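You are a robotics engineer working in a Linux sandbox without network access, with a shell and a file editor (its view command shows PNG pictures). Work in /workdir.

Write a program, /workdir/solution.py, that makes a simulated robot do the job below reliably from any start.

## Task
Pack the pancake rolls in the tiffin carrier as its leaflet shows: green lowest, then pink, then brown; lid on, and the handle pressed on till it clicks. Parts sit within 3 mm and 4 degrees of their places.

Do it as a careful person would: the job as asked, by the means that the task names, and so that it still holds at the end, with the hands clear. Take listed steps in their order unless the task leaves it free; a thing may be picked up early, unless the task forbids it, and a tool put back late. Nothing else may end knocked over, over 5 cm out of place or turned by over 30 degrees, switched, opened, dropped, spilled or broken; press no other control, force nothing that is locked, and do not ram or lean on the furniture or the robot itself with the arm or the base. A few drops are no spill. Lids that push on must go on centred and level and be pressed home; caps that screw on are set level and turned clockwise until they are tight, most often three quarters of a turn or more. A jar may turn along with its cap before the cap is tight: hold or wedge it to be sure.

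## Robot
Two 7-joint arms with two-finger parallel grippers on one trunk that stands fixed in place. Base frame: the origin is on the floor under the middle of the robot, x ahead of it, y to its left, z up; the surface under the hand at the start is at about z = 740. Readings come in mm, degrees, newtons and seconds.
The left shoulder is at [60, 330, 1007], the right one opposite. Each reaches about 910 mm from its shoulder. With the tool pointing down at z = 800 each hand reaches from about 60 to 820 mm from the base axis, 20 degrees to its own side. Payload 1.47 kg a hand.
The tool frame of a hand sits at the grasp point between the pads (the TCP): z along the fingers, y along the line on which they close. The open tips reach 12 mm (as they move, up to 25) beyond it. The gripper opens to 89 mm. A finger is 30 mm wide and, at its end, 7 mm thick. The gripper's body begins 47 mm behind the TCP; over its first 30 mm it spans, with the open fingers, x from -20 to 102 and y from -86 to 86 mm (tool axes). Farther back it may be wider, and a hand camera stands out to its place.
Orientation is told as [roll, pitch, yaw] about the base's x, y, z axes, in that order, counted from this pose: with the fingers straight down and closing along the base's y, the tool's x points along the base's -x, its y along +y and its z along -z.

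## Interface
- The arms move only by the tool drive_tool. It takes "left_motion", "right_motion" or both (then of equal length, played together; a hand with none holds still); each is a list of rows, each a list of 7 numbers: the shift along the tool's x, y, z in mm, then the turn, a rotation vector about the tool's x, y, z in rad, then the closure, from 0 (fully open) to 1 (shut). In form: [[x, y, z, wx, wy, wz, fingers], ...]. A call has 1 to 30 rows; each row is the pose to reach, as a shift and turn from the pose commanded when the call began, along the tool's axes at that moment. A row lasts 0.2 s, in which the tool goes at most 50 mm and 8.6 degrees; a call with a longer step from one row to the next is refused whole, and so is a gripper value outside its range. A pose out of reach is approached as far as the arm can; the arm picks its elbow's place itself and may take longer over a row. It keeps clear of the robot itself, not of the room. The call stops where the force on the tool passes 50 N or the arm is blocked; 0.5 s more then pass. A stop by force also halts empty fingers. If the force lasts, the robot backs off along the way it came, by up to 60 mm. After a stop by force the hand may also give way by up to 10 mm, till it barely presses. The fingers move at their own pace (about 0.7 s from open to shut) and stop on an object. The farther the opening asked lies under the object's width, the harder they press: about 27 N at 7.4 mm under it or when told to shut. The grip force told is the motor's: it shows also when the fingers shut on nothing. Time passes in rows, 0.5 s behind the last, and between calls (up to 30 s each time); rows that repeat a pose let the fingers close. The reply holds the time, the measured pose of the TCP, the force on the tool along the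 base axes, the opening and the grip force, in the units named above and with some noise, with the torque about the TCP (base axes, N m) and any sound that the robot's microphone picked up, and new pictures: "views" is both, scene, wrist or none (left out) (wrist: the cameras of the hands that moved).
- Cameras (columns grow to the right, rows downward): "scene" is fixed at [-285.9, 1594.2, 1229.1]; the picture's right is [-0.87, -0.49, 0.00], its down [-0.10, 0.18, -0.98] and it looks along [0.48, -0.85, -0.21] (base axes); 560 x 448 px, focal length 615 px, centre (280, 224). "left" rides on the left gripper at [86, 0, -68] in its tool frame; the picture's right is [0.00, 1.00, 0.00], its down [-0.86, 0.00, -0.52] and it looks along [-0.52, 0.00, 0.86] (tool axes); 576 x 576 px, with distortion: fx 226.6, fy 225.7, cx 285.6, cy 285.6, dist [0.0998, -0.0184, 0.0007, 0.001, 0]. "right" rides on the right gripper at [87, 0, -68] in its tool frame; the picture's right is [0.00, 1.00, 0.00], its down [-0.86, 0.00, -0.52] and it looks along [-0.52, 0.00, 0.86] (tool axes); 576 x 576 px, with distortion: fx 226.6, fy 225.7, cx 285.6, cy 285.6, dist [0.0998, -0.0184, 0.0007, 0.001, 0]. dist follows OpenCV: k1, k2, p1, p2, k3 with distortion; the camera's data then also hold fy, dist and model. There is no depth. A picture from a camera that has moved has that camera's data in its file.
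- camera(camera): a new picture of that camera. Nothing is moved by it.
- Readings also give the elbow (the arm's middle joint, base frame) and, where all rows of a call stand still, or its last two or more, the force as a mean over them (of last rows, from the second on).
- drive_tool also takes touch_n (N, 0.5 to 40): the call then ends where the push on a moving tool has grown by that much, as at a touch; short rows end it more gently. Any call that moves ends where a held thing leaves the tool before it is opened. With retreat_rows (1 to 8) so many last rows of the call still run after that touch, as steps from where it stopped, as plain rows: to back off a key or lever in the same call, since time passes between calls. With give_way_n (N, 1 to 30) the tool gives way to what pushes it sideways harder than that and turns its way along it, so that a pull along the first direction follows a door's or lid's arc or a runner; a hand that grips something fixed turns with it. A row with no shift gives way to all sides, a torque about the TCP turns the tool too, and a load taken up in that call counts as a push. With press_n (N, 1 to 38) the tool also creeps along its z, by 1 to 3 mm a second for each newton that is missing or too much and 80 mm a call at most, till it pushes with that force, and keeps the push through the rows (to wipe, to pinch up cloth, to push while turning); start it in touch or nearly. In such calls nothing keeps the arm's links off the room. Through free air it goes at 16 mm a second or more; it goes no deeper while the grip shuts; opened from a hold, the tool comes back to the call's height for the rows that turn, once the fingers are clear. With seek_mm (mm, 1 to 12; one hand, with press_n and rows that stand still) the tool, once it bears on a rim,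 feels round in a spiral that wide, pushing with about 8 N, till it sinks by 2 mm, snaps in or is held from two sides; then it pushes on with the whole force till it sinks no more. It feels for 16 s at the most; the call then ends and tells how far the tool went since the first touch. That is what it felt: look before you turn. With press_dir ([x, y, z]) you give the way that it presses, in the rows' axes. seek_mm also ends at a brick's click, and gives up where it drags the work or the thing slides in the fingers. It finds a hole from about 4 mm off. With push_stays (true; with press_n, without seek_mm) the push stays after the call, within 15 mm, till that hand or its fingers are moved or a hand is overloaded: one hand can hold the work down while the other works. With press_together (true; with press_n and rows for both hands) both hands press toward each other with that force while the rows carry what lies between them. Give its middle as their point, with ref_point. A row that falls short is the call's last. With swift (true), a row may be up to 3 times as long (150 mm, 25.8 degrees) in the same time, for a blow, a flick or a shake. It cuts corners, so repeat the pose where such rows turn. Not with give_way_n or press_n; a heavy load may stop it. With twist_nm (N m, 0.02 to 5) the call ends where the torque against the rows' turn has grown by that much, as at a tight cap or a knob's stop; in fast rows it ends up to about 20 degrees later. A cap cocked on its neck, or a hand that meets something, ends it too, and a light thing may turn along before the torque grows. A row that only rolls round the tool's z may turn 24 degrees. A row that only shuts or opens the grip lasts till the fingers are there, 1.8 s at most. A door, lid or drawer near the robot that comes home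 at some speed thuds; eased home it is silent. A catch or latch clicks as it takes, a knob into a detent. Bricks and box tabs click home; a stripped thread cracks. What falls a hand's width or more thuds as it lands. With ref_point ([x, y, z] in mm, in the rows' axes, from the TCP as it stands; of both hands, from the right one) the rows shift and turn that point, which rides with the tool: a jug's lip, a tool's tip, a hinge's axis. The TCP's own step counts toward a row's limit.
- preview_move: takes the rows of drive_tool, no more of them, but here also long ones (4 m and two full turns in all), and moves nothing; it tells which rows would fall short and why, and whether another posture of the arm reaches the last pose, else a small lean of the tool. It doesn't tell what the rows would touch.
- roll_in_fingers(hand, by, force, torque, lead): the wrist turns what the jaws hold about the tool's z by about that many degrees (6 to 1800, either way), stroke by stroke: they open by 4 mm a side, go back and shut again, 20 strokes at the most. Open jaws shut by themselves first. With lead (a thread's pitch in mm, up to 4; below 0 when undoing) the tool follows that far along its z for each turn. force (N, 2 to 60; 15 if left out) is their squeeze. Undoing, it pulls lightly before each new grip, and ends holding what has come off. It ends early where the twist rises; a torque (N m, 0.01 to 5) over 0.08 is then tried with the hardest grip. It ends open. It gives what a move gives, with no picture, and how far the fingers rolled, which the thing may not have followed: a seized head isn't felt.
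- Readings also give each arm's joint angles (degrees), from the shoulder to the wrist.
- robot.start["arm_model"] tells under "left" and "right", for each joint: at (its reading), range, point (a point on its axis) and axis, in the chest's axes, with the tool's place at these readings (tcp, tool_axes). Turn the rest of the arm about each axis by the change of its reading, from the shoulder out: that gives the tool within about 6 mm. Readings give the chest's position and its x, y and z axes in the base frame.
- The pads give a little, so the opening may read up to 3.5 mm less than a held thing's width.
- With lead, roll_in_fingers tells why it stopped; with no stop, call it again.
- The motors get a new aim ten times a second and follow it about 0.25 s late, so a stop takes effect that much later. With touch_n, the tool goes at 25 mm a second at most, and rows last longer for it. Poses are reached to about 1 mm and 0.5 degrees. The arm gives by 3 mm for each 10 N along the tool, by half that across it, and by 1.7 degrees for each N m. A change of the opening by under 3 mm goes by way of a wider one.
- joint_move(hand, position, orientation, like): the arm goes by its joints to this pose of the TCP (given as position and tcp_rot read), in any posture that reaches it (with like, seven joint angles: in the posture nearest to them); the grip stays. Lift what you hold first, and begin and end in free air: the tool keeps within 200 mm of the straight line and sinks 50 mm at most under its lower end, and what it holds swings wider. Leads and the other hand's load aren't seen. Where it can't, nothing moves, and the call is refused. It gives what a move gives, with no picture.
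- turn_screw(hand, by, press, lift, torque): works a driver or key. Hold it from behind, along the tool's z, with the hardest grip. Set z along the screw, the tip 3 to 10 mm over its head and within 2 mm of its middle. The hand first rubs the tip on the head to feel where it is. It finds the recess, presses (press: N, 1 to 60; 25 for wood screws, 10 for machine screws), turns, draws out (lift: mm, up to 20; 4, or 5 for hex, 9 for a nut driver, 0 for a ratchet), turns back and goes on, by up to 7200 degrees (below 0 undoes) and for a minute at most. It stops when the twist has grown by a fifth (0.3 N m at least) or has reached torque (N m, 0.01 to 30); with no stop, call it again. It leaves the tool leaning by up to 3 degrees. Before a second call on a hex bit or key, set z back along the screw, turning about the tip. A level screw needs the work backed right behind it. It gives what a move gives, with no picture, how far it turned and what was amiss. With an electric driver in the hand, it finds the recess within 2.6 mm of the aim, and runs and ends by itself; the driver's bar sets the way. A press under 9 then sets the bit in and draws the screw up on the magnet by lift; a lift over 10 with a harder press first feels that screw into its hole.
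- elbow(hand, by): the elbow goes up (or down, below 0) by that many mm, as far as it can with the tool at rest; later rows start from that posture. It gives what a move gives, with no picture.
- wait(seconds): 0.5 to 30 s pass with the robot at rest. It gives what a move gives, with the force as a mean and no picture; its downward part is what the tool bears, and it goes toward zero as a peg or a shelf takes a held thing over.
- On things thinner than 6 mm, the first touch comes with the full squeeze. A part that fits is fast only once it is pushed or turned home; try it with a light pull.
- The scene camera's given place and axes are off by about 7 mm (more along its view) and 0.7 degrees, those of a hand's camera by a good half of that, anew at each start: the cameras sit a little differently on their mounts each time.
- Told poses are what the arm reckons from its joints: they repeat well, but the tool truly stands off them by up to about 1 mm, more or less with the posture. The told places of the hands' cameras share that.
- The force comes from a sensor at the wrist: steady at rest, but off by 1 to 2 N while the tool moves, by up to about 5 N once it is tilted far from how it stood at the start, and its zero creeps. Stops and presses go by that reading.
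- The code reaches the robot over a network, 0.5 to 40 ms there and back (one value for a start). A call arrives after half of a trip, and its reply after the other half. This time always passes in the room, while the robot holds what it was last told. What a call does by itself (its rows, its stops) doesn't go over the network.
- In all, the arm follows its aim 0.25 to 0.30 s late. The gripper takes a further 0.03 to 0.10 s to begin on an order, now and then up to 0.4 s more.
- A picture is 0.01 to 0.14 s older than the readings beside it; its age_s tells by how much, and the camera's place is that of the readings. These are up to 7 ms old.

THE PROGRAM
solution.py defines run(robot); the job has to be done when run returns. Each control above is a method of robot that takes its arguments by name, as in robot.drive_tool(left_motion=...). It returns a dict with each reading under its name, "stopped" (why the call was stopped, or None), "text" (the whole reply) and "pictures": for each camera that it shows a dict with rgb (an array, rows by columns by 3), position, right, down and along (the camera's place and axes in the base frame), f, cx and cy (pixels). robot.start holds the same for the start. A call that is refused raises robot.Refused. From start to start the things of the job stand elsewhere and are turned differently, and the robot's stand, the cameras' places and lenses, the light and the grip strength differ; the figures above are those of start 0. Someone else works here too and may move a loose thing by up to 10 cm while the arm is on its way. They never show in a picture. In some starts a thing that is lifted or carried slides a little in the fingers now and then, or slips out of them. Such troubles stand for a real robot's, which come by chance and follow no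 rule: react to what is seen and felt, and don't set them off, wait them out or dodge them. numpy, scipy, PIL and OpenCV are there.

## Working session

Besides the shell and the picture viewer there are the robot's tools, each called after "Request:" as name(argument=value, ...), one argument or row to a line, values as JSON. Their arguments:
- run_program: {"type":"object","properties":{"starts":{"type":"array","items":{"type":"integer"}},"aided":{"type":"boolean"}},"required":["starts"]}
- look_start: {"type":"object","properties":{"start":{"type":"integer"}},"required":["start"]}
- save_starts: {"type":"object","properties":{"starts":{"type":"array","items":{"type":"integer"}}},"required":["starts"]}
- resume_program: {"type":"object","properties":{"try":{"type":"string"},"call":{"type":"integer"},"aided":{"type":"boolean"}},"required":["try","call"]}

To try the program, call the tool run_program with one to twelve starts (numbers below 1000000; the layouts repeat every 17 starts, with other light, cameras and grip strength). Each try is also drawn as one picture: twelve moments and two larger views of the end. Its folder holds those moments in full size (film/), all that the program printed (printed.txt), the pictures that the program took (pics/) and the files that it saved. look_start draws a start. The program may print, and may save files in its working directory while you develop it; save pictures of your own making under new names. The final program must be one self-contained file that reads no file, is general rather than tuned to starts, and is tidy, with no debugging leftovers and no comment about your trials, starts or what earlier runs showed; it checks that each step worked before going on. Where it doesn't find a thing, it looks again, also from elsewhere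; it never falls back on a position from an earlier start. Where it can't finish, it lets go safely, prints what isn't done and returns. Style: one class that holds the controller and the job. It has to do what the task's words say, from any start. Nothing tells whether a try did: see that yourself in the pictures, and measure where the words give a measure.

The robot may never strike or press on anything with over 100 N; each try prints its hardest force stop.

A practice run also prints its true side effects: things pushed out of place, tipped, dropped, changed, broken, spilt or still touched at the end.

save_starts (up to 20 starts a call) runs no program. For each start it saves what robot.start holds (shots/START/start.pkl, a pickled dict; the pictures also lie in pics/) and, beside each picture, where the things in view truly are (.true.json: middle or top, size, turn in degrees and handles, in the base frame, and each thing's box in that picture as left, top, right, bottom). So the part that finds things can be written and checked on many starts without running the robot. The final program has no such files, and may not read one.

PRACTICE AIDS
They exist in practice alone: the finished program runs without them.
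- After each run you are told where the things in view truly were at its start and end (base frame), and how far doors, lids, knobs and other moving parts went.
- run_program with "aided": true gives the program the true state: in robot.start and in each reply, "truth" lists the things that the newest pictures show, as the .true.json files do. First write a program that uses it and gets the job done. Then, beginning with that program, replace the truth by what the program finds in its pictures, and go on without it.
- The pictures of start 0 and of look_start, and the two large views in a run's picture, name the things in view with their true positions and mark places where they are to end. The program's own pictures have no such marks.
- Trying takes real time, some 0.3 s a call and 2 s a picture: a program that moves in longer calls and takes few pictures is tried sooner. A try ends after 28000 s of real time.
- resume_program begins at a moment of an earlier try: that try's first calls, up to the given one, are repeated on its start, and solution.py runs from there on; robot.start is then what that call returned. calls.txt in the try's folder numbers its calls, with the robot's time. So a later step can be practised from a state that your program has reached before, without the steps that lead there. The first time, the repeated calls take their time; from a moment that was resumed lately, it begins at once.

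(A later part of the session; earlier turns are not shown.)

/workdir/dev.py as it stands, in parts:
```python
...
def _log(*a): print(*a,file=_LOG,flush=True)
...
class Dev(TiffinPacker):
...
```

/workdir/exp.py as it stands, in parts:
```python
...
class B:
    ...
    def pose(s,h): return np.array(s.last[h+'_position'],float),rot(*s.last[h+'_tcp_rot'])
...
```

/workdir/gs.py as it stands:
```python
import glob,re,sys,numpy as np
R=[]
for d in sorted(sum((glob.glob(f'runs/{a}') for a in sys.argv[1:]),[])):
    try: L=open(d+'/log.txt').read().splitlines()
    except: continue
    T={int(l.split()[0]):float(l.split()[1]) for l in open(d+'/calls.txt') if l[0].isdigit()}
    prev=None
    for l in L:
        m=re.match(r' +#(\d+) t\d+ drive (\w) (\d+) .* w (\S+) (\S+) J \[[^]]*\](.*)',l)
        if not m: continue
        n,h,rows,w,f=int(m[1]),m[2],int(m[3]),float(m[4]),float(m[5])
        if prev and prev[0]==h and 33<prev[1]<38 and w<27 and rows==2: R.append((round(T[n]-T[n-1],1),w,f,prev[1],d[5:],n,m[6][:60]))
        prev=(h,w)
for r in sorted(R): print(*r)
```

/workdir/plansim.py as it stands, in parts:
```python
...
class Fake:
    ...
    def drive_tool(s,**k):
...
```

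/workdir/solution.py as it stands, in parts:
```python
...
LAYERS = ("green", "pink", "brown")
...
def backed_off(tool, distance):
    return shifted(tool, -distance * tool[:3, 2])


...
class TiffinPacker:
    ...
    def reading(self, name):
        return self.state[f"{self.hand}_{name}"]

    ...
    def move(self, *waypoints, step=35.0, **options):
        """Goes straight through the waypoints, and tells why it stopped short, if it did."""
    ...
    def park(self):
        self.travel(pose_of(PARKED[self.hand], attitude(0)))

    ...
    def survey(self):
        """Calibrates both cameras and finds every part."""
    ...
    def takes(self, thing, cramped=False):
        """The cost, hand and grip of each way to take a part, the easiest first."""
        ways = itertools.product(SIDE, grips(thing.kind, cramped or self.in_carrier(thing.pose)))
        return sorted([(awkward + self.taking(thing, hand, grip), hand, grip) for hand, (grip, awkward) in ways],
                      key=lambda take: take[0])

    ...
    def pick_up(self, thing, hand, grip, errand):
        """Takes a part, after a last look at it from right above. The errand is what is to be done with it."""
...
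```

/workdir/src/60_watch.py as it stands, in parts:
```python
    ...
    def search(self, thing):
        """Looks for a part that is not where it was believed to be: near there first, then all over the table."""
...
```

```bash
cd /workdir && cat > gt3.py <<'E'
"""closing sequences on rolls"""
import re,sys,glob,numpy as np
for run in sorted(glob.glob('runs/'+sys.argv[1])):
    L=open(run+'/log.txt').read().split('\n'); out=[]
    for i,l in enumerate(L):
        m=re.match(r'> pick_up (green|pink|brown) (\w)\w+\s+\[([^]]*)\]',l)
        if not m: continue
        c=np.array(m[3].split(),float); seq=[]; seen=False
        for k in L[i+1:]:
            if 'LOOK' in k:
                if seen: break
                seen=True
            g=re.search(r'#(\d+) t\d+ drive \w (\d+) .* w ([\d.]+) ([\d.]+)',k)
            if g and seen and float(g[3])<28 and g[2]!='1': seq.append('%s/%s%s'%(g[3],g[4],'!' if 'left the tool' in k else ''))
        if len(sys.argv)>2 or len(seq)>2 or '!' in ''.join(seq): out.append('%s%s(%d,%d|%d,%d) %s'%(m[1][:2],m[2],*c[:2],*c[4:].round(),' '.join(seq)))
    if out: print(run[5:],'; '.join(out))
E
python3 gt3.py '047_start6[78]' all; echo; python3 gt3.py '04[0-7]*'; python3 gt3.py '03*' | cut -c1-330; cat runs/047_start68/printed.txt | tail -3; ls runs/047_start68
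```

```text
047_start67 grl(665,-153|7,31) 24.7/1.6 24.7/1.4; grl(496,91|-15,25) 24.4/0.1! 24.7/0.1 23.9/0.3 23.1/1.1 23.1/1.3; grl(559,5|-7,10) 24.7/1.7 24.7/1.6; pir(694,-248|-7,37) 24.4/0.0! 24.4/0.0 23.7/0.1 22.9/1.1 22.9/0.9; pir(565,-154|18,25) 24.7/1.8 24.7/2.7
047_start68 grl(740,48|-15,25) 24.8/1.6 24.8/2.5; grr(330,-113|15,25) 24.4/0.1! 24.4/0.0 23.5/0.3 22.9/0.7 22.9/0.1; grl(574,-117|0,10) 24.8/1.8 24.8/1.9; pir(516,-211|-15,25) 25.2/1.3! 24.4/0.7 23.5/1.1 23.5/1.0; pir(645,-221|15,25) 25.2/1.2 25.2/1.4; pir(423,-348|0,0) 24.8/1.4 24.8/1.4; brr(582,-308|-15,19) 24.4/0.7! 24.4/0.5 23.5/0.8 23.5/1.5; brl(625,88|15,19) 24.8/1.4 24.8/1.6; brr(683,-424|0,10) 24.8/2.1 24.8/1.7

042_start35 grl(490,123|0,10) 24.4/0.0! 24.4/0.2 24.1/1.3 24.1/0.8; pir(762,-291|15,25) 24.9/1.9! 24.9/1.8 24.9/0.8; pir(648,-156|0,19) 24.9/0.4! 24.9/0.7 24.9/0.9
042_start36 pir(606,-453|15,25) 25.2/1.1! 25.2/1.3 24.8/0.9
042_start38 grl(492,94|0,10) 26.0/0.0! 24.8/1.1 24.8/0.7; pir(563,-289|-15,25) 24.8/0.1! 24.8/0.7 23.9/0.8 23.6/0.1; pir(560,-288|-15,25) 24.8/0.1 23.9/0.2 23.6/0.9 23.2/0.6; pir(511,-404|0,19) 24.5/0.1! 24.8/0.7 24.8/0.5; brr(467,-251|-18,10) 24.8/2.4! 24.8/1.9 24.8/1.8; brl(386,-10|0,10) 23.9/0.2! 23.9/0.5 23.9/0.5; brr(363,-13|0,19) 24.5/0.1 23.6/0.7 23.9/0.7
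042_start40 grr(517,-202|-15,25) 24.3/1.5! 24.3/1.3 24.3/1.2; pir(624,-101|0,10) 24.8/0.5! 24.8/1.2 24.8/0.3; brr(509,-283|0,10) 24.0/0.4! 24.3/1.2 24.3/0.6
042_start41 grr(627,-133|-15,25) 25.2/1.3! 25.2/0.9 25.2/1.4; grr(583,-390|15,25) 24.4/0.5! 24.4/0.2 23.9/1.6 23.9/0.8; pir(792,-224|-18,25) 25.2/2.0! 25.2/2.2 25.2/2.2; brl(420,-4|0,10) 24.8/0.7! 24.8/1.7 24.8/1.7
042_start43 grr(386,-157|-15,25) 25.0/1.9! 25.0/1.5 25.0/1.8; grr(510,-294|15,25) 27.2/0.0! 25.3/0.3 24.0/0.7! 23.7/1.0 23.7/0.1
042_start45 grr(703,-316|-15,25) 24.9/0.7! 24.9/0.7 24.9/0.7; pir(395,29|15,25) 25.2/0.3! 25.2/0.3 25.2/0.7
042_start47 grr(527,-248|15,25) 24.8/1.6! 24.8/1.6 24.8/1.8; pir(645,-199|15,25) 24.8/1.6! 24.8/1.2 24.8/1.2
042_start49 pil(644,-145|-15,25) 24.7/1.5 24.3/1.2!; pir(453,-446|0,0) 24.3/0.5! 24.3/0.7 23.6/0.6 23.6/1.0; brl(776,32|15,19) 24.7/0.3! 24.7/0.7 23.9/0.3! 24.3/0.1 23.9/0.1; brr(451,-213|15,19) 24.7/1.3 24.7/2.2!; brr(761,52|-7,25) 24.3/0.1 23.9/0.7 23.9/1.0
042_start50 pir(694,-248|-7,37) 24.8/0.0! 24.8/0.2 24.0/0.6 24.0/0.7; pir(564,-156|15,25) 24.8/1.9! 24.8/1.9 24.8/2.1
045_start50 grl(496,90|-15,25) 24.8/2.1! 24.8/1.3 24.8/1.7; grl(516,-31|0,19) 24.3/1.9 24.0/0.4!; grr(516,-29|10,12) 24.8/0.1 24.3/0.8 24.0/0.6; grl(387,36|-7,10) 24.0/0.3 22.4/2.2 22.4/2.0
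045_start51 grr(331,-115|15,19) 24.8/1.4! 24.8/1.8 24.8/1.6; grl(576,-119|0,10) 24.4/0.0! 24.4/0.1 23.7/0.3 23.2/1.5 23.2/1.0; pir(517,-213|-15,25) 24.8/1.8! 24.8/1.5 24.8/1.6; brr(684,-426|0,10) 24.8/1.7! 24.8/1.6 24.8/1.6
045_start54 grl(446,101|0,10) 24.8/1.6 24.1/0.0!
045_start57 grr(517,-201|-15,25) 25.2/1.7! 24.8/1.4 25.2/1.5; grr(648,-181|0,10) 24.8/2.1! 24.8/1.9 24.8/1.3; pir(659,-468|15,25) 24.8/1.5! 24.8/1.5 24.8/1.3; pir(623,-100|0,10) 24.8/1.6! 24.8/1.7 24.8/1.9; brr(515,-193|-15,19) 24.8/1.5! 24.8/1.6 24.8/1.7; brr(421,-135|15,19) 24.8/1.6! 24.8/1.5 24.8/1.7
045_start59 brr(540,-412|0,10) 25.1/1.3! 25.1/1.2 25.1/1.5
045_start60 grr(387,-157|-15,25) 24.7/2.0! 24.7/1.1 24.4/1.2; pir(357,-252|15,25) 24.7/1.4 24.7/1.1!; pir(515,-145|0,10) 23.7/1.7 24.4/1.3!; pir(514,-171|7,11) 24.4/1.2 24.7/2.9!; pir(512,-237|0,19) 24.4/1.0 23.7/0.5 22.9/1.2 22.9/1.3; brr(696,-317|-15,25) 24.7/0.8! 24.7/1.2 24.7/0.9; brr(422,-62|15,19) 24.7/0.8! 24.7/1.2 24.4/1.3 23.9/0.9!
045_start63 grr(354,-350|15,25) 24.8/1.4! 24.8/1.8 24.8/1.6; grr(402,-108|0,10) 25.2/0.7! 25.2/0.6 24.0/1.8 23.6/1.3; pir(481,-444|15,25) 24.8/1.4! 24.8/1.5 24.8/0.9; pir(534,-220|0,10) 24.8/1.6! 24.8/1.5 24.8/1.4
045_start65 grr(621,-197|-15,25) 24.8/2.0! 24.8/1.0 24.8/1.6; grr(373,-299|15,25) 25.2/1.1 24.8/1.2!; brr(642,-131|-15,19) 24.5/0.9! 24.5/0.2 23.4/0.7 23.4/1.2
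045_start66 brl(777,32|15,24) 24.8/1.2! 24.8/0.5 24.0/0.5 24.0/0.7; grr(562,-313|15,25) 24.8/1.3! 24.8/1.2 24.8/2.0; grr(440,-113|0,10) 26.4/0.0! 24.4/0.7 24.0/0.5 23.6/1.0; pir(667,-392|15,25) 24.8/1.4! 24.8/1.7 25.2/1.8; pir(450,-443|0,10) 24.4/0.6! 24.4/1.6 24.4/1.7
045_start67 grl(496,91|-15,25) 24.7/1.3! 24.7/1.9 24.7/1.5; grl(559,4|-7,10) 24.4/0.5! 24.4/1.1 23.7/1.0 23.9/1.1; pir(577,-287|18,25) 25.2/1.7! 24.7/2.1 24.7/2.0; pir(695,-239|15,25) 24.7/1.6! 24.7/1.8 24.7/1.6; brr(577,-437|18,31) 25.2/2.6! 24.7/1.3 24.7/1.5; brr(709,-314|7,31) 26.8/0.0! 24.7/0.6 23.9/0.6 23.9/1.3
046_start50 grl(559,5|0,12) 24.8/2.3! 24.8/1.8 24.8/1.3
046_start9 grr(642,-206|0,12) 25.0/0.0! 25.0/1.1 24.6/1.2! 24.6/0.8 24.6/0.9
047_start50 brr(577,-438|18,31) 25.1/2.3! 24.8/1.6 25.1/1.7; brr(709,-314|7,31) 24.3/0.2! 24.3/1.2 24.3/1.2
047_start55 grl(493,87|0,10) 25.3/0.8! 25.3/1.1 25.3/1.2; pir(677,-225|15,25) 25.0/1.7! 25.0/1.5 25.0/1.4
047_start60 grr(387,-157|-15,25) 25.2/1.0! 25.2/0.9 25.2/1.3; grr(511,-295|15,25) 24.7/1.5 24.7/1.3!; grr(641,-205|0,19) 26.5/0.0! 24.7/0.0 23.9/1.2 24.4/1.0; pir(514,-168|-15,25) 24.7/1.2 24.7/0.9!; pir(357,-252|15,25) 24.7/2.5! 24.7/1.3 24.7/1.3; pir(582,-464|0,19) 27.6/0.0! 23.9/0.2 23.7/0.9 22.9/1.0 22.9/0.9; brr(422,-62|15,19) 25.2/1.2 24.7/1.3!
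047_start67 grl(496,91|-15,25) 24.4/0.1! 24.7/0.1 23.9/0.3 23.1/1.1 23.1/1.3; pir(694,-248|-7,37) 24.4/0.0! 24.4/0.0 23.7/0.1 22.9/1.1 22.9/0.9
047_start68 grr(330,-113|15,25) 24.4/0.1! 24.4/0.0 23.5/0.3 22.9/0.7 22.9/0.1; pir(516,-211|-15,25) 25.2/1.3! 24.4/0.7 23.5/1.1 23.5/1.0; brr(582,-308|-15,19) 24.4/0.7! 24.4/0.5 23.5/0.8 23.5/1.5
047_start69 grl(769,117|15,12) 26.9/0.1! 24.8/0.6 24.1/0.1 23.4/0.7 22.8/0.1!; grl(777,114|-15,0) 24.5/0.3 23.4/1.0 23.1/1.7 22.8/1.4 22.8/1.6; grl(495,127|15,19) 24.8/1.8 24.1/0.0!; grl(488,123|15,19) 24.8/2.1 24.5/1.7 24.5/1.7 23.4/3.3 23.4/3.0; grl(374,209|0,1) 24.5/0.3 23.4/0.9 23.1/1.3 22.8/1.8 22.8/1.2
047_start73 grr(633,-361|-15,25) 24.9/1.7! 24.9/1.6 24.9/1.5; pir(673,-203|-15,25) 24.9/2.1! 24.9/1.9 24.9/1.5; pir(569,-245|0,19) 24.3/0.0! 24.3/0.1 23.9/1.2 23.9/0.6; brr(673,-255|0,19) 24.9/0.0! 25.3/0.5 23.9/1.8! 23.6/1.1 23.6/0.7
047_start75 grr(627,-130|-15,19) 25.2/1.5! 25.2/1.2 25.2/1.6; pir(671,-195|0,19) 24.8/0.1 23.6/0.1 22.9/0.0 22.9/0.0; pir(584,-175|0,19) 24.8/1.1! 24.8/0.7 24.8/1.0; brr(728,-278|15,25) 24.8/1.4! 24.8/1.0 24.8/1.6
047_start78 grr(671,-195|-15,25) 24.4/2.3 25.6/3.7!; grr(564,-110|-15,19) 24.4/0.0 23.7/0.0 22.4/0.2 22.4/0.1; pir(463,-209|15,31) 24.8/1.6 24.8/1.8!; brr(581,-350|15,25) 24.8/0.9! 24.8/0.6 24.1/1.3 24.1/1.1!
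047_start79 grr(642,-176|15,25) 25.0/1.5! 25.0/1.9 24.3/1.3; grr(709,-316|0,10) 25.3/0.4! 25.0/0.9 24.3/1.0! 24.0/0.6 24.0/1.0; pir(555,-318|-15,25) 25.0/2.1 25.0/1.1!; pir(395,29|15,25) 25.3/0.7! 25.3/1.2 23.7/1.4 23.7/2.3; brr(386,-233|-15,19) 25.0/1.3 25.0/1.7 24.0/2.6 24.0/2.4; brl(370,140|0,0) 25.0/0.0! 25.0/0.3 24.3/0.6! 24.0/0.3 23.7/1.7! 23.0/1.2 23.0/0.7
031_start17 grl(740,48|-15,25) 25.2/0.4! 25.5/0.4 25.2/0.1; grl(474,90|-20,16) 25.2/0.1 25.2/0.0 24.4/0.1 23.5/0.5 23.2/0.0! 23.2/0.2; grl(740,43|18,25) 25.2/0.9! 25.2/0.6 24.9/0.1; grl(744,47|15,-22) 25.2/0.4 25.2/0.5 24.4/0.8 24.4/1.2
031_start18 grl(769,116|15,12) 25.3/0.5! 25.3/0.1 24.4/0.0 24.8/0.4 23.9/0.9 23.9/0.8; grr(557,-256|15,25) 25.5/0.8 25.3/1.2!; grr(489,117|-15,25) 25.3/0.8! 25.3/1.4 25.3/1.2; grl(405,1|0,10) 25.3/0.4 25.3/0.3 24.4/0.5 24.8/0.9; grl(681,110|0,0) 25.5/0.8! 25.5/1.2 25.3/0.2; grl(682,110|0,-3) 25.5/1.3 25.3/0.0!; grl(679,111|0,7) 
031_start20 grr(395,-176|-15,25) 25.2/1.6 25.2/0.9!; grr(367,-356|15,25) 25.6/1.6! 25.6/0.8 25.6/0.3; pir(522,-135|-15,25) 25.2/1.4 25.2/1.0!; pir(705,-441|15,19) 25.6/1.2 25.2/1.1!
031_start23 grr(606,-254|15,25) 25.2/0.8! 25.2/0.1 25.2/0.2 24.8/0.8 24.8/0.9; pir(623,-101|0,10) 25.5/1.3! 25.5/1.0 25.5/0.9
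031_start27 grr(563,-284|15,31) 25.6/0.4! 25.6/0.2 24.8/0.2 24.5/0.0! 24.5/0.3 24.1/0.8 24.1/0.1; brr(565,-225|-15,25) 25.2/0.2! 25.2/0.0 24.8/0.2 24.8/0.6 24.5/0.0; brl(565,-216|7,10) 25.2/0.0 25.2/0.0 24.5/0.8 24.5/0.8
031_start28 grr(498,-142|-15,25) 25.2/1.2 25.2/0.8!; grr(640,-174|15,25) 25.5/0.9! 25.5/1.0 25.2/0.2
031_start29 grr(355,-350|15,25) 25.1/1.3! 25.1/1.5 25.1/1.4; pir(541,-227|0,10) 25.5/0.1 24.7/0.5 24.7/1.4; brr(627,-183|-15,19) 25.1/0.0! 25.1/0.3 25.1/0.6 24.3/0.8 24.3/0.3; brr(410,-192|0,10) 25.5/1.0! 25.5/0.8 25.1/1.0
031_start30 grr(717,-374|-15,25) 25.2/0.1! 25.2/0.3 25.2/0.0 24.5/0.4 24.1/0.3 23.1/0.9 23.1/0.8; grr(523,-337|15,25) 25.2/0.6! 25.2/0.3 23.5/1.6 23.5/1.4; grr(522,-246|0,10) 25.2/0.1! 25.2/0.0 25.2/0.1 24.8/1.0 24.5/0.5; grr(385,-35|5,3) 25.2/0.2 25.2/0.0 24.5/0.4 24.1/0.8 24.1/0.6; pir(534,-172|-15,19) 25.2/1.2 25.2/0.4!; pir(
031_start32 pir(667,-393|15,25) 25.5/0.1! 25.5/0.8 24.9/0.8 24.9/0.3
031_start33 grl(558,4|-7,10) 25.3/0.3! 24.9/0.3 25.3/0.2 24.3/1.5 24.3/0.8; pir(694,-244|7,25) 25.3/0.1! 25.3/0.3 25.3/0.1 24.3/0.8 24.9/0.8; brr(709,-315|7,31) 25.3/0.1! 25.6/0.0 24.9/0.7 24.9/0.4
The carrier is packed.
calls.txt
film
film.png
log.txt
pics
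printed.txt
rec.pkl
solution.py
```

```bash
cd /workdir && grep -h "drive . 10 .*left the tool" runs/04[2-7]*/log.txt | grep -o "stopped in row [0-9]*" | sort | uniq -c; head -3 gs.py gs2.py gs3.py gf.py gm.py | cut -c1-160; cat > x6.py <<'E'

def _rows(p,openings):
    p.state=p.robot.drive_tool(**{p.hand+'_motion':[[0,0,0,0,0,0,1-o/89] for o in openings]}); p.opening[p.hand]=openings[-1]
    return p.state['stopped']
def _pack(p):
    p.survey()
    S={'A':[[24.4]*10],'B':[[28]*3,[24.4]*10],'C':[list(np.linspace(36,24.4,15))+[24.4]*9],'D':[[33.7,33.7,30.6,30.6,27.5,27.5]+[24.4]*10],'E':[[30]*3,[24.4]*10]}
    rolls=sorted([t for t in p.things if t.kind in LAYERS and t.pose is not None],key=lambda t:t.pose[1,3])
    k=int(abs(p.robot.start['left_position'][0]*10))
    for i,roll in enumerate(rolls[:5]):
        name='ABCDE'[(i+k)%5]
        def close_on(th):
            out=[]
            for n in range(14):
                st=[_rows(p,o) for o in S[name]]
                out.append('%.1f/%.1f%s'%(p.reading('grip_width'),p.reading('grip_force'),'!' if any(st) else ''))
                _rows(p,[36]*2)
            _log('RES',name,' '.join(out)); p.move(backed_off(p.tool,60)); raise RuntimeError('done')
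        p.close_on=close_on
        c,h,g=p.takes(roll)[0]
        try: p.pick_up(roll,h,g,None)
        except RuntimeError: pass
    p.park()
Dev.pack=_pack
E
cat src/*.py dev.py x6.py > solution.py && python3 -c "import solution"
```

```text
      1 stopped in row 10
     13 stopped in row 4
     17 stopped in row 5
     37 stopped in row 6
     17 stopped in row 7
      6 stopped in row 8
      2 stopped in row 9
==> gs.py <==
import glob,re,sys,numpy as np
R=[]
for d in sorted(sum((glob.glob(f'runs/{a}') for a in sys.argv[1:]),[])):

==> gs2.py <==
import glob,re,sys,numpy as np
for d in sorted(sum((glob.glob(f'runs/{a}') for a in sys.argv[1:]),[])):
    L=open(d+'/log.txt').read().splitlines()

==> gs3.py <==
import glob,re,sys,numpy as np
A=[]
for d in sorted(sum((glob.glob(f'runs/{a}') for a in sys.argv[1:]),[])):

==> gf.py <==
"""Mean grip force and width for each carry of a roll; X = lost."""
import re,glob,sys,numpy as np
for d in sorted(glob.glob('runs/'+sys.argv[1])):

==> gm.py <==
import numpy as np
from scipy.spatial.transform import Rotation as Rot
def loft(a,b,step):
```

Request:
run_program(
  starts=[67,68],
  aided=true,
)

```text
start 67: the program ran to its end; ended at 564 s after 280 calls; force stops 0; side effects: rantang pink2 broken; picture: runs/048_start67/film.png
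truly, at the start (base frame, mm): carrier frame middle [744.0, 51.0, 830.0], turned 178.0 degrees; enamel tin middle [582.0, 270.0, 766.0], turned -129.0 degrees; green pancake roll middle [504.0, 90.0, 752.0], turned 104.0 degrees; green pancake roll middle [563.0, 5.0, 752.0], turned -23.0 degrees; green pancake roll middle [671.0, -155.0, 756.0], turned -174.0 degrees; enamel tin middle [564.0, 449.0, 766.0], turned -129.0 degrees; pink pancake roll middle [568.0, -163.0, 756.0], turned -2.0 degrees; pink pancake roll middle [570.0, -291.0, 756.0], turned 91.0 degrees; pink pancake roll middle [700.0, -244.0, 756.0], turned -159.0 degrees; enamel tin middle [755.0, 287.0, 766.0], turned -129.0 degrees; brown pancake roll middle [710.0, -321.0, 756.0], turned -59.0 degrees; brown pancake roll middle [467.0, -161.0, 752.0], turned 102.0 degrees; brown pancake roll middle [585.0, -441.0, 752.0], turned -148.0 degrees; enamel lid middle [737.0, 466.0, 762.0], turned -84.0 degrees; carrier handle middle [778.0, -220.0, 778.0], turned -90.0 degrees; white parts tray middle [668.0, -220.0, 746.0], turned -90.0 degrees
truly, at the end (base frame, mm): carrier frame middle [744.0, 51.0, 830.0], turned 178.0 degrees; enamel tin middle [582.0, 270.0, 766.0], turned -129.0 degrees; green pancake roll middle [504.0, 90.0, 752.0], turned 104.0 degrees; green pancake roll middle [563.0, 5.0, 752.0], turned -23.0 degrees; green pancake roll middle [671.0, -155.0, 756.0], turned -174.0 degrees; enamel tin middle [564.0, 449.0, 766.0], turned -129.0 degrees; pink pancake roll middle [568.0, -161.0, 756.0], turned -3.0 degrees; pink pancake roll middle [570.0, -291.0, 756.0], turned 91.0 degrees; pink pancake roll middle [700.0, -245.0, 756.0], turned -160.0 degrees; enamel tin middle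 [755.0, 287.0, 766.0], turned -129.0 degrees; brown pancake roll middle [711.0, -320.0, 756.0], turned -58.0 degrees; brown pancake roll middle [467.0, -161.0, 752.0], turned 102.0 degrees; brown pancake roll middle [584.0, -442.0, 752.0], turned -147.0 degrees; enamel lid middle [737.0, 466.0, 762.0], turned -84.0 degrees; carrier handle middle [778.0, -220.0, 778.0], turned -90.0 degrees; red parts tray middle [659.0, 368.0, 746.0], turned -84.0 degrees

start 68: the program ran to its end; ended at 570 s after 281 calls; force stops 0; side effects: none; picture: runs/048_start68/film.png
truly, at the start (base frame, mm): carrier frame middle [485.0, 60.0, 830.0], turned -86.0 degrees; enamel tin middle [543.0, 280.0, 766.0], turned -135.0 degrees; green pancake roll middle [745.0, 44.0, 752.0], turned 74.0 degrees; green pancake roll middle [579.0, -120.0, 756.0], turned 148.0 degrees; green pancake roll middle [325.0, -117.0, 752.0], turned 90.0 degrees; enamel tin middle [543.0, 460.0, 766.0], turned -135.0 degrees; pink pancake roll middle [518.0, -206.0, 756.0], turned -161.0 degrees; pink pancake roll middle [424.0, -350.0, 752.0], turned -21.0 degrees; pink pancake roll middle [651.0, -218.0, 756.0], turned -77.0 degrees; enamel tin middle [717.0, 280.0, 766.0], turned -135.0 degrees; brown pancake roll middle [687.0, -423.0, 752.0], turned 39.0 degrees; brown pancake roll middle [619.0, 88.0, 752.0], turned -96.0 degrees; brown pancake roll middle [587.0, -305.0, 756.0], turned -20.0 degrees; enamel lid middle [717.0, 460.0, 762.0], turned -90.0 degrees; carrier handle middle [728.0, -220.0, 778.0], turned -90.0 degrees; red parts tray middle [630.0, 370.0, 746.0], turned -90.0 degrees
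truly, at the end (base frame, mm): carrier frame middle [485.0, 60.0, 830.0], turned -86.0 degrees; enamel tin middle [543.0, 280.0, 766.0], turned -135.0 degrees; green pancake roll middle [745.0, 44.0, 752.0], turned 74.0 degrees; green pancake roll middle [579.0, -120.0, 756.0], turned 148.0 degrees; green pancake roll middle [325.0, -117.0, 752.0], turned 90.0 degrees; enamel tin middle [543.0, 460.0, 766.0], turned -135.0 degrees; pink pancake roll middle [518.0, -206.0, 756.0], turned -161.0 degrees; pink pancake roll middle [424.0, -350.0, 752.0], turned -22.0 degrees; pink pancake roll middle [650.0, -218.0, 756.0], turned -77.0 degrees; enamel tin middle [717.0, 280.0, 766.0], turned -135.0 degrees; brown pancake roll middle [687.0, -422.0, 752.0], turned 38.0 degrees; brown pancake roll middle [619.0, 88.0, 752.0], turned -96.0 degrees; brown pancake roll middle [587.0, -304.0, 756.0], turned -21.0 degrees; enamel lid middle [717.0, 460.0, 762.0], turned -90.0 degrees; carrier handle middle [728.0, -220.0, 778.0], turned -90.0 degrees; red parts tray middle [630.0, 370.0, 746.0], turned -90.0 degrees
```

```bash
cd /workdir && grep -h "RES\|> pick_up" runs/048*/log.txt | sed -E 's/ +/ /g; s/> pick_up //' | paste - - | sort -k11
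```

```text
pink right [ 696.8 -245.5 778.1 20.7 -0. 10. ]	RES A 24.7/1.7 24.7/1.9 23.9/0.5! 23.9/0.0 23.9/0.1 23.9/0.1 23.9/0.0 23.9/0.1 23.9/0.0 23.9/0.1 23.9/0.0 23.9/0.0 23.9/0.2 23.9/0.0
pink right [ 513.6 -206.6 777.8 19.2 -0. 10. ]	RES A 25.2/1.0 24.8/1.5 24.8/1.2! 24.4/1.7! 25.2/1.3 24.8/1.5 24.8/0.4! 24.4/0.1! 24.4/0.0 24.4/0.0 24.4/0.1 24.4/0.1 24.4/0.0 24.4/0.0
pink right [ 564.2 -162.2 777.9 -1.3 -0. 10. ]	RES B 24.7/1.8 24.4/1.6 24.7/1.5 23.9/1.8 24.7/2.0 24.7/1.8! 24.4/0.0! 24.7/0.8 24.7/0.1 23.9/0.6 24.4/1.4 24.7/0.7 24.7/0.0 24.4/0.9
brown right [ 686.1 -421.3 773.8 38.7 -0. 0. ]	RES B 24.8/1.2 24.8/0.9 25.2/1.1 24.8/1.5 24.8/0.1! 24.8/0.4 24.4/0.8 24.4/0.7 24.8/0.7 24.8/0.5 24.8/0.2 24.4/0.4 24.4/1.0 24.8/0.6
brown right [ 584.6 -441.3 774.1 32. 0. 0. ]	RES C 24.4/1.9 24.4/2.3 24.7/0.8! 24.4/0.1! 24.4/0.9 24.4/0.4 25.2/0.0 24.7/0.5 25.2/0.5 25.2/0.1 24.7/1.0 24.4/1.0 25.2/0.5 24.7/0.9
pink right [ 423.3 -348.5 774. -21.3 0. 0. ]	RES C 24.8/0.3! 24.8/0.2 24.8/0.7 24.4/0.6 24.4/0.8 25.2/0.1 24.8/0.3 24.8/0.9 25.2/0.2 25.2/0.5 24.8/0.7 25.2/0.0 24.8/0.3 24.8/0.2
brown right [ 708.7 -317.4 777.8 -58.6 0. 10. ]	RES D 24.7/1.6 24.4/0.4! 24.7/1.2 25.2/0.8 24.7/0.5 24.7/0.7 25.2/0.7 24.7/0.9 24.4/1.1 24.7/0.9 25.2/0.8 24.7/0.4 24.4/0.9 24.4/0.9
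brown right [ 582.8 -302.4 777.5 -20.3 0. 10. ]	RES D 24.8/1.5 25.2/1.2 24.8/1.5 24.8/1.7 24.8/0.0! 24.8/0.2 24.8/0.9 24.4/1.5 24.8/0.4 24.8/0.5 24.8/0.5 24.8/0.1 24.8/0.1 24.8/1.4
pink right [ 569.7 -286.6 778. -89.3 -0. 10. ]	RES E 24.7/1.8 23.9/2.4 24.7/1.6 25.2/1.8! 24.7/1.8 24.7/1.3! 25.2/1.1 24.4/0.8 24.7/0.8 25.2/1.0 24.4/1.3 24.7/1.0 25.2/0.9 24.4/1.4
pink right [ 649.2 -213. 777.9 -76.8 0. 10. ]	RES E 24.8/1.6! 24.8/1.3 24.8/2.2! 24.8/1.1! 25.2/1.4 24.4/1.1 24.8/0.7 25.2/0.2 24.8/1.3 25.2/1.5 24.4/1.5 24.8/0.8 25.2/0.4 24.4/0.8
```

```bash
cd /workdir && cat > x6.py <<'E'

def _rows(p,openings,mv=0):
    p.state=p.robot.drive_tool(**{p.hand+'_motion':[[mv*(i+1),0,0,0,0,0,1-o/89] for i,o in enumerate(openings)]}); p.opening[p.hand]=openings[-1]
    return p.state['stopped']
def _pack(p):
    p.survey()
    S={'F':(36,26.0,8,0),'G':(29.2,25.6,8,0),'H':(28.4,25.0,8,0),'I':(28,24.4,8,.3),'J':(28,24.4,1,0),'K':(28,24.4,1,1.),'M':(28,23.4,8,0),'N':(36,25.6,8,0),'O':(26.5,24.4,8,0)}
    rolls=sorted([t for t in p.things if t.kind in LAYERS and t.pose is not None],key=lambda t:-t.pose[1,3])
    k=int(abs(p.robot.start['left_position'][0]*10))
    for i,roll in enumerate(rolls):
        name=list(S)[(i+k)%9]; pre,tg,n,mv=S[name]
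        def close_on(th):
            out=[]; rd=lambda: '%.1f/%.1f'%(p.reading('grip_width'),p.reading('grip_force'))
            for j in range(8):
                _rows(p,[pre]*3); t=p.state['time']
                st=_rows(p,[tg]*n,mv*(-1)**j); s=rd()+('!' if st else '')+'(%.1f)'%(p.state['time']-t)
                if n==1: p.state=p.robot.wait(seconds=1.5); s+=rd()+('!' if p.state['stopped'] else '')
                out.append(s)
            _rows(p,[36]*2)
            _log('RES',name,S[name],' '.join(out)); p.move(backed_off(p.tool,60)); raise RuntimeError('done')
        p.close_on=close_on
        c,h,g=p.takes(roll)[0]
        try:
            if c<9: p.pick_up(roll,h,g,None)
        except RuntimeError: pass
    p.park()
Dev.pack=_pack
E
cat src/*.py dev.py x6.py > solution.py && python3 -c "import solution"
```

```text
(no output)
```

Request:
run_program(
  starts=[67,68,60,73],
  aided=true,
)

```text
start 67: the program ran to its end; ended at 512 s after 293 calls; force stops 0; side effects: none; picture: runs/049_start67/film.png
truly, at the start (base frame, mm): carrier frame middle [744.0, 51.0, 830.0], turned 178.0 degrees; enamel tin middle [582.0, 270.0, 766.0], turned -129.0 degrees; green pancake roll middle [504.0, 90.0, 752.0], turned 104.0 degrees; green pancake roll middle [563.0, 5.0, 752.0], turned -23.0 degrees; green pancake roll middle [671.0, -155.0, 756.0], turned -174.0 degrees; enamel tin middle [564.0, 449.0, 766.0], turned -129.0 degrees; pink pancake roll middle [568.0, -163.0, 756.0], turned -2.0 degrees; pink pancake roll middle [570.0, -291.0, 756.0], turned 91.0 degrees; pink pancake roll middle [700.0, -244.0, 756.0], turned -159.0 degrees; enamel tin middle [755.0, 287.0, 766.0], turned -129.0 degrees; brown pancake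 roll middle [710.0, -321.0, 756.0], turned -59.0 degrees; brown pancake roll middle [467.0, -161.0, 752.0], turned 102.0 degrees; brown pancake roll middle [585.0, -441.0, 752.0], turned -148.0 degrees; enamel lid middle [737.0, 466.0, 762.0], turned -84.0 degrees; carrier handle middle [778.0, -220.0, 778.0], turned -90.0 degrees; white parts tray middle [668.0, -220.0, 746.0], turned -90.0 degrees
truly, at the end (base frame, mm): carrier frame middle [744.0, 51.0, 830.0], turned 178.0 degrees; enamel tin middle [582.0, 270.0, 766.0], turned -129.0 degrees; green pancake roll middle [503.0, 90.0, 752.0], turned 104.0 degrees; green pancake roll middle [597.0, 98.0, 752.0], turned -30.0 degrees; green pancake roll middle [671.0, -155.0, 756.0], turned -174.0 degrees; enamel tin middle [564.0, 449.0, 766.0], turned -129.0 degrees; pink pancake roll middle [568.0, -162.0, 756.0], turned -3.0 degrees; pink pancake roll middle [570.0, -291.0, 756.0], turned 91.0 degrees; pink pancake roll middle [700.0, -243.0, 756.0], turned -159.0 degrees; enamel tin middle [755.0, 287.0, 766.0], turned -129.0 degrees; brown pancake roll middle [712.0, -320.0, 756.0], turned -59.0 degrees; brown pancake roll middle [467.0, -161.0, 752.0], turned 103.0 degrees; brown pancake roll middle [586.0, -440.0, 752.0], turned -147.0 degrees; enamel lid middle [737.0, 466.0, 762.0], turned -84.0 degrees; carrier handle middle [778.0, -220.0, 778.0], turned -90.0 degrees; red parts tray middle [659.0, 368.0, 746.0], turned -84.0 degrees

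start 68: the program ran to its end; ended at 556 s after 316 calls; force stops 0; side effects: none; picture: runs/049_start68/film.png
truly, at the start (base frame, mm): carrier frame middle [485.0, 60.0, 830.0], turned -86.0 degrees; enamel tin middle [543.0, 280.0, 766.0], turned -135.0 degrees; green pancake roll middle [745.0, 44.0, 752.0], turned 74.0 degrees; green pancake roll middle [579.0, -120.0, 756.0], turned 148.0 degrees; green pancake roll middle [325.0, -117.0, 752.0], turned 90.0 degrees; enamel tin middle [543.0, 460.0, 766.0], turned -135.0 degrees; pink pancake roll middle [518.0, -206.0, 756.0], turned -161.0 degrees; pink pancake roll middle [424.0, -350.0, 752.0], turned -21.0 degrees; pink pancake roll middle [651.0, -218.0, 756.0], turned -77.0 degrees; enamel tin middle [717.0, 280.0, 766.0], turned -135.0 degrees; brown pancake roll middle [687.0, -423.0, 752.0], turned 39.0 degrees; brown pancake roll middle [619.0, 88.0, 752.0], turned -96.0 degrees; brown pancake roll middle [587.0, -305.0, 756.0], turned -20.0 degrees; enamel lid middle [717.0, 460.0, 762.0], turned -90.0 degrees; carrier handle middle [728.0, -220.0, 778.0], turned -90.0 degrees; red parts tray middle [630.0, 370.0, 746.0], turned -90.0 degrees
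truly, at the end (base frame, mm): carrier frame middle [485.0, 60.0, 830.0], turned -86.0 degrees; enamel tin middle [543.0, 280.0, 766.0], turned -135.0 degrees; green pancake roll middle [746.0, 44.0, 752.0], turned 74.0 degrees; green pancake roll middle [579.0, -120.0, 756.0], turned 148.0 degrees; green pancake roll middle [324.0, -117.0, 752.0], turned 90.0 degrees; enamel tin middle [543.0, 460.0, 766.0], turned -135.0 degrees; pink pancake roll middle [517.0, -206.0, 756.0], turned -161.0 degrees; pink pancake roll middle [424.0, -350.0, 752.0], turned -21.0 degrees; pink pancake roll middle [650.0, -218.0, 756.0], turned -77.0 degrees; enamel tin middle [717.0, 280.0, 766.0], turned -135.0 degrees; brown pancake roll middle [687.0, -422.0, 752.0], turned 39.0 degrees; brown pancake roll middle [619.0, 88.0, 752.0], turned -97.0 degrees; brown pancake roll middle [588.0, -304.0, 756.0], turned -21.0 degrees; enamel lid middle [717.0, 460.0, 762.0], turned -90.0 degrees; carrier handle middle [728.0, -220.0, 778.0], turned -90.0 degrees; red parts tray middle [630.0, 370.0, 746.0], turned -90.0 degrees

start 60: the program ran to its end; ended at 554 s after 311 calls; force stops 0; side effects: rantang pink0 broken; picture: runs/049_start60/film.png
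truly, at the start (base frame, mm): carrier frame middle [680.0, 54.0, 830.0], turned -19.0 degrees; enamel tin middle [543.0, 280.0, 766.0], turned -135.0 degrees; green pancake roll middle [505.0, -298.0, 756.0], turned -97.0 degrees; green pancake roll middle [382.0, -154.0, 752.0], turned 89.0 degrees; green pancake roll middle [645.0, -207.0, 756.0], turned 154.0 degrees; enamel tin middle [543.0, 460.0, 766.0], turned -135.0 degrees; pink pancake roll middle [518.0, -163.0, 756.0], turned -2.0 degrees; pink pancake roll middle [351.0, -252.0, 752.0], turned -120.0 degrees; pink pancake roll middle [579.0, -467.0, 752.0], turned 44.0 degrees; enamel tin middle [717.0, 280.0, 766.0], turned -135.0 degrees; brown pancake roll middle [423.0, -68.0, 752.0], turned -17.0 degrees; brown pancake roll middle [578.0, -320.0, 756.0], turned 111.0 degrees; brown pancake roll middle [697.0, -311.0, 756.0], turned -156.0 degrees; enamel lid middle [717.0, 460.0, 762.0], turned -90.0 degrees; carrier handle middle [730.0, -171.0, 778.0], turned -93.0 degrees; white parts tray middle [618.0, -220.0, 746.0], turned -90.0 degrees
truly, at the end (base frame, mm): carrier frame middle [680.0, 54.0, 830.0], turned -19.0 degrees; enamel tin middle [543.0, 280.0, 766.0], turned -135.0 degrees; green pancake roll middle [505.0, -298.0, 756.0], turned -97.0 degrees; green pancake roll middle [382.0, -154.0, 752.0], turned 89.0 degrees; green pancake roll middle [646.0, -207.0, 756.0], turned 154.0 degrees; enamel tin middle [543.0, 460.0, 766.0], turned -135.0 degrees; pink pancake roll middle [519.0, -163.0, 756.0], turned -3.0 degrees; pink pancake roll middle [351.0, -252.0, 752.0], turned -120.0 degrees; pink pancake roll middle [580.0, -467.0, 752.0], turned 44.0 degrees; enamel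 tin middle [717.0, 280.0, 766.0], turned -135.0 degrees; brown pancake roll middle [426.0, -69.0, 752.0], turned -18.0 degrees; brown pancake roll middle [578.0, -320.0, 756.0], turned 111.0 degrees; brown pancake roll middle [697.0, -311.0, 756.0], turned -156.0 degrees; enamel lid middle [717.0, 460.0, 762.0], turned -90.0 degrees; carrier handle middle [730.0, -171.0, 778.0], turned -94.0 degrees; red parts tray middle [630.0, 370.0, 746.0], turned -90.0 degrees

start 73: the program ran to its end; ended at 555 s after 309 calls; force stops 0; side effects: none; picture: runs/049_start73/film.png
truly, at the start (base frame, mm): carrier frame middle [638.0, 110.0, 830.0], turned -87.0 degrees; enamel tin middle [593.0, 330.0, 766.0], turned -135.0 degrees; green pancake roll middle [568.0, -56.0, 756.0], turned -3.0 degrees; green pancake roll middle [478.0, -198.0, 752.0], turned -38.0 degrees; green pancake roll middle [635.0, -356.0, 752.0], turned -5.0 degrees; enamel tin middle [593.0, 510.0, 766.0], turned -135.0 degrees; pink pancake roll middle [434.0, -5.0, 752.0], turned 86.0 degrees; pink pancake roll middle [568.0, -249.0, 756.0], turned -94.0 degrees; pink pancake roll middle [675.0, -198.0, 756.0], turned 2.0 degrees; enamel tin middle [767.0, 330.0, 766.0], turned -135.0 degrees; brown pancake roll middle [587.0, -126.0, 756.0], turned -99.0 degrees; brown pancake roll middle [784.0, 41.0, 752.0], turned -3.0 degrees; brown pancake roll middle [675.0, -255.0, 756.0], turned 3.0 degrees; enamel lid middle [767.0, 510.0, 762.0], turned -90.0 degrees; carrier handle middle [721.0, -97.0, 778.0], turned -145.0 degrees; white parts tray middle [668.0, -170.0, 746.0], turned -90.0 degrees
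truly, at the end (base frame, mm): carrier frame middle [638.0, 110.0, 830.0], turned -87.0 degrees; enamel tin middle [593.0, 330.0, 766.0], turned -135.0 degrees; green pancake roll middle [568.0, -56.0, 756.0], turned -3.0 degrees; green pancake roll middle [478.0, -197.0, 752.0], turned -37.0 degrees; green pancake roll middle [636.0, -357.0, 752.0], turned -6.0 degrees; enamel tin middle [593.0, 510.0, 766.0], turned -135.0 degrees; pink pancake roll middle [432.0, -5.0, 752.0], turned 85.0 degrees; pink pancake roll middle [569.0, -249.0, 756.0], turned -94.0 degrees; pink pancake roll middle [675.0, -197.0, 756.0], turned 2.0 degrees; enamel tin middle [767.0, 330.0, 766.0], turned -135.0 degrees; brown pancake roll middle [589.0, -126.0, 756.0], turned -99.0 degrees; brown pancake roll middle [784.0, 40.0, 752.0], turned -3.0 degrees; brown pancake roll middle [676.0, -254.0, 756.0], turned 4.0 degrees; enamel lid middle [767.0, 510.0, 762.0], turned -90.0 degrees; carrier handle middle [721.0, -97.0, 778.0], turned -145.0 degrees
```

```bash
cd /workdir && for r in 67 68 60 73; do awk -v r=$r '/> pick_up/{k=substr($3,1,2) substr($4,1,1) $5 $6} /^RES/{$1=""; print $0, r, k}' runs/049_start$r/log.txt; done | sort | sed -E 's/\(2\.[0-9]\)//g; s/\([0-9., ]{9,}\)//; s/([ )])2([0-9]\.[0-9]\/)/\1\2/g'
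```

```text
 F  6.0/0.6 6.5/1.0 6.9/1.3 6.0/0.7 6.5/1.0 6.9/0.5 6.0/0.7 6.5/0.4 68 pir[513.4
 F  6.0/0.7 6.4/1.1 6.4/0.8 6.0/1.3 6.4/0.7 6.8/1.2 6.0/1.2 6.4/0.4 73 grr[476.1
 F  6.0/1.1 6.5/1.1 6.5/1.6 6.0/0.8 6.5/0.4 6.8/1.0 6.0/0.5 6.5/0.9 60 brr[693.6
 F  6.8/1.0 6.5/0.6 6.5/0.4 6.0/1.0 6.5/0.9 6.8/1.0 6.0/1.6 6.5/1.4 67 pir[696.7
 G  5.5/0.8 6.0/0.0!(1.7) 6.0/0.1 6.0/0.1 6.0/0.1 6.0/0.2 6.0/0.1 6.0/0.1 67 pir[569.7
 G  5.5/0.9 6.0/1.6 4.4/1.5 5.5/1.1 6.0/0.7 4.4/2.3 5.5/1.0 6.0/0.5 60 brr[576.4
 G  5.6/0.6 6.0/0.8 4.4/2.0 5.6/1.0 6.0/1.1 4.4/1.9 5.6/1.2 6.0/1.2 68 pir[649.1
 G  5.6/1.2 6.0/0.6 4.3/2.0 5.6/0.8 6.0/0.9 6.0/0.9!(1.5) 4.3/1.5 5.6/1.2 73 pir[570.
 H  5.3/1.1 5.6/0.6 4.3/1.8 4.9/0.0!(1.6) 5.3/0.2 5.3/0.1 5.3/0.1 5.3/0.1 73 brr[673.
 H  5.5/0.8 4.4/2.2 5.2/0.1!(1.8) 5.2/0.1 5.2/0.0 5.2/0.1 5.2/0.1 5.2/0.1 60 pir[581.9
 H  5.5/0.9 5.5/0.0!(1.7) 5.5/0.0 5.5/0.1 5.5/0.0 5.5/0.0 5.5/0.1 5.5/0.0 67 brr[708.5
 H  5.6/1.3 4.8/0.0!(1.7) 5.2/0.3 5.2/0.0 5.2/0.1 5.2/0.0 5.2/0.1 5.2/0.2 68 brr[582.5
 I  4.7/1.1 5.2/1.5!(1.7) 4.7/1.5 4.7/1.2!(1.5) 4.4/0.0!(1.7) 4.7/0.1 4.7/0.1 4.7/0.1 60 brr[419.3-67.1
 I  4.8/1.7 5.2/1.7 4.8/1.5 4.8/0.5!(1.8) 4.4/0.8!(1.7) 4.4/0.6 4.4/0.1 4.8/1.0 68 pir[422.9
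 I  4.9/1.7 4.3/1.6 4.9/1.2 4.3/1.3 4.9/1.0 4.3/0.3!(1.6) 4.9/0.8 5.3/0.5 73 grr[641.
 I  5.2/1.2 4.7/1.5 4.4/0.0! 4.7/0.9 4.7/0.1 4.7/0.1 4.7/0.1 4.7/0.0 67 brr[584.5
 J  4.7/0.4!(1.6)5.2/0.8 4.4/0.9(1.3)4.4/1.3 4.7/0.6(0.7)4.7/0.8 4.4/1.2(1.3)4.4/0.9 4.7/0.2(1.3)4.7/1.3 5.2/0.8(1.3)5.2/0.9 4.4/0.9(0.7)4.4/1.4 4.7/1.3(0.8)4.4/1.3 60 grr[381.5
 J  4.7/1.9(0.7)4.7/1.6 4.4/0.9!(1.8)4.4/0.4 4.7/0.9(1.3)4.7/0.5 4.4/1.0(1.3)4.4/0.9 4.7/1.2(1.3)4.7/0.7 5.2/0.9(1.3)5.2/1.0 4.4/1.3(0.7)4.4/1.1 4.7/0.9(0.7)4.7/1.2 67 grl[502.193.
 J  5.2/1.0(1.3)5.2/1.4 4.8/1.6(1.3)4.8/1.5 4.8/0.8!(1.7)4.8/1.5 5.2/0.4!(1.7)4.8/1.0 4.4/0.6(0.8)4.4/1.5 4.8/1.0(1.0)4.8/1.0 4.8/0.1(1.3)4.8/0.2 4.8/0.1(1.3)4.8/0.0 68 brr[682.8
 J  8.3/0.5(1.3)4.9/0.9 5.3/0.7(0.8)5.3/0.8 4.3/0.7(1.4)4.3/0.8 4.9/0.9(0.8)4.9/0.9 4.9/1.0(1.4)5.3/0.3 4.3/1.0(1.3)4.3/0.6 4.9/0.7(1.3)4.9/0.7 4.9/0.3(1.4)4.9/0.4 73 brl[780.343.1
 K  4.4/0.2(1.3)4.4/0.0 4.4/0.1(1.3)4.4/0.0 4.4/0.0(1.3)4.4/0.0 4.4/0.1(1.3)4.4/0.0 4.4/0.0(1.3)4.4/0.0 4.4/0.1(0.7)4.4/0.0 4.4/0.1(1.2)4.4/0.0 4.4/0.1(1.2)4.4/0.0 67 grl[560.16.7
 K  4.4/2.1(1.3)4.4/2.2 4.7/1.9(0.7)4.7/1.7 4.7/1.6(1.3)4.7/2.0 5.2/1.8(1.3)5.2/0.8 4.7/1.0(1.3)4.7/1.9 4.4/6.8(0.8)4.4/0.1 4.4/0.0(1.3)4.4/0.0 4.4/0.0(1.3)4.4/0.1 60 pir[514.
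 K  4.8/1.1!(1.8)4.8/1.2 5.2/0.9(0.7)5.2/0.8 4.4/0.8(1.3)4.4/1.2 4.8/1.3(1.3)4.8/0.2 5.2/1.0(0.7)5.2/1.2 5.2/1.5(1.3)5.2/1.4 4.4/0.6(1.3)4.4/0.6 4.8/0.2(0.7)4.8/0.9 68 brl[619.991.
 K  4.9/1.9(0.8)4.9/1.3 5.3/1.5(0.7)4.9/1.0 4.3/7.3(0.8)4.9/1.1 4.9/0.0!(1.7)4.9/0.0 4.9/0.2(0.7)4.9/0.2 4.9/0.1(1.3)4.9/0.0 4.9/0.1(1.3)4.9/0.1 4.9/0.5(1.4)4.9/0.0 73 pil[434.3-1.5
 M  3.9/1.9 3.9/2.4 3.9/1.9 3.5/0.9! 3.5/0.9 3.5/0.9!(1.8) 3.5/0.6 3.5/1.0 68 grl[740.9
 M  3.9/2.2 3.9/1.2!(1.7) 3.6/1.4 3.9/1.4 3.6/1.9 3.9/0.9 3.6/1.8 3.9/1.6 73 grl[565.2-55.3
 M  4.4/1.9 3.9/2.2 3.7/0.7! 4.4/1.1 3.7/1.5 3.9/1.0 3.1/0.4 3.7/1.1 60 grr[641.4
 N  4.3/1.9 6.0/1.3 6.0/1.3!(1.7) 6.0/0.2!(1.6) 6.0/0.1 6.0/0.1 6.0/0.0 6.0/0.1 73 brr[588.
 N  5.6/1.0 6.0/1.2 4.4/1.5 5.6/0.8 6.0/1.0 4.4/1.8 5.6/0.9 6.0/1.1 68 grr[324.4
 N  6.0/0.7 5.5/0.0!(1.7) 5.5/0.0 5.5/0.1 5.5/0.0 5.5/0.0 5.5/0.1 5.5/0.1 67 brr[465.5
 N  6.0/1.4 4.4/1.5 5.5/1.1 6.0/0.7 5.5/0.9 6.0/0.8 3.9/2.0 6.0/0.1! 60 pir[353.
 O  3.9/2.2 4.3/2.3 4.3/2.1 4.3/1.4 4.3/2.0 4.3/1.9 4.3/1.6 4.3/1.7 73 pir[672.8
 O  4.7/1.4 4.4/1.8 4.4/1.4 4.4/2.0 4.4/1.3 4.4/2.0 4.4/1.6 4.4/1.7 60 grr[505.6
 O  4.7/1.4 4.4/1.8 4.4/1.6 4.4/2.2 4.4/1.7 4.4/1.4 4.4/1.8 4.4/1.9 67 pir[564.2
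 O  4.8/0.0!(1.6) 4.8/0.0 4.8/0.1 4.4/0.0 4.8/0.1 4.8/0.0 4.4/0.8 4.8/0.0 68 grr[574.4
```

```bash
cd /workdir && for d in $(ls runs | cut -c1-3 | uniq); do f=$(ls -d runs/${d}_* | head -1); echo -n "$d:$(grep -o 'openings=(3[0-9], [0-9.]*' $f/solution.py | head -1 | cut -d' ' -f2)x$(ls -d runs/${d}_* | wc -l) "; done; echo; cat gf.py; python3 gf.py '0[0-2]*' 2>&1 | cut -c1-200 | tail -42
```

```text
002:x1 003:x1 004:x1 005:x1 006:x1 007:x1 008:x1 009:x6 010:24.5x3 011:24.5x1 012:24.5x3 013:24.1x5 014:24.3x6 015:24.3x1 016:24.3x8 017:x1 018:x1 019:x1 020:x1 021:x1 022:x1 023:x1 024:25x1 025:25x1 026:25x1 027:25x1 028:25x1 029:25x1 030:25x1 031:25x12 032:25x1 033:25x1 034:25x1 035:25x1 036:25x1 039:24.4x1 040:24.4x1 041:24.4x1 042:24.4x12 043:24.4x1 044:24.4x1 045:24.4x12 046:24.4x4 047:24.4x12 048:24.4x2 049:24.4x4 
"""Mean grip force and width for each carry of a roll; X = lost."""
import re,glob,sys,numpy as np
for d in sorted(glob.glob('runs/'+sys.argv[1])):
    o=[]; cur=None; prev=[]
    for l in open(d+'/log.txt'):
        m=re.match(r' +#(\d+) t\d+ (?:drive|elbow) (\w).* w (\S+) (\S+)',l)
        if m:
            x=(int(m[1]),m[2],float(m[3]),float(m[4])); prev=prev[-1:]+[x]
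            if cur is not None: cur.append(x)
        if l.startswith('> pick_up'): kind=l.split()[2]
        if l.startswith(('> lay_roll','> put_aside')) and cur is None and kind in('green','pink','brown'): cur=list(prev)
        if cur and (l.startswith('> let_go') or l.startswith('> search '+kind)):
            f=[c[3] for c in cur]; o.append('%s%s%.1f/%.1f'%(kind[0],cur[0][1],np.mean([c[2] for c in cur]),np.mean(f)) if 'let_go' in l else 'X#%d%s%s[%s]'%(cur[0][0],kind[0],cur[0][1],' '.join('%.1f'%x for x in f[:7]))); cur=None
    print(d[9:],*o)
Traceback (most recent call last):
  File "/workdir/gf.py", line 5, in <module>
    for l in open(d+'/log.txt'):
             ~~~~^^^^^^^^^^^^^^
FileNotFoundError: [Errno 2] No such file or directory: 'runs/002_start1/log.txt'grep: runs/002_start1/solution.py: No such file or directory
```

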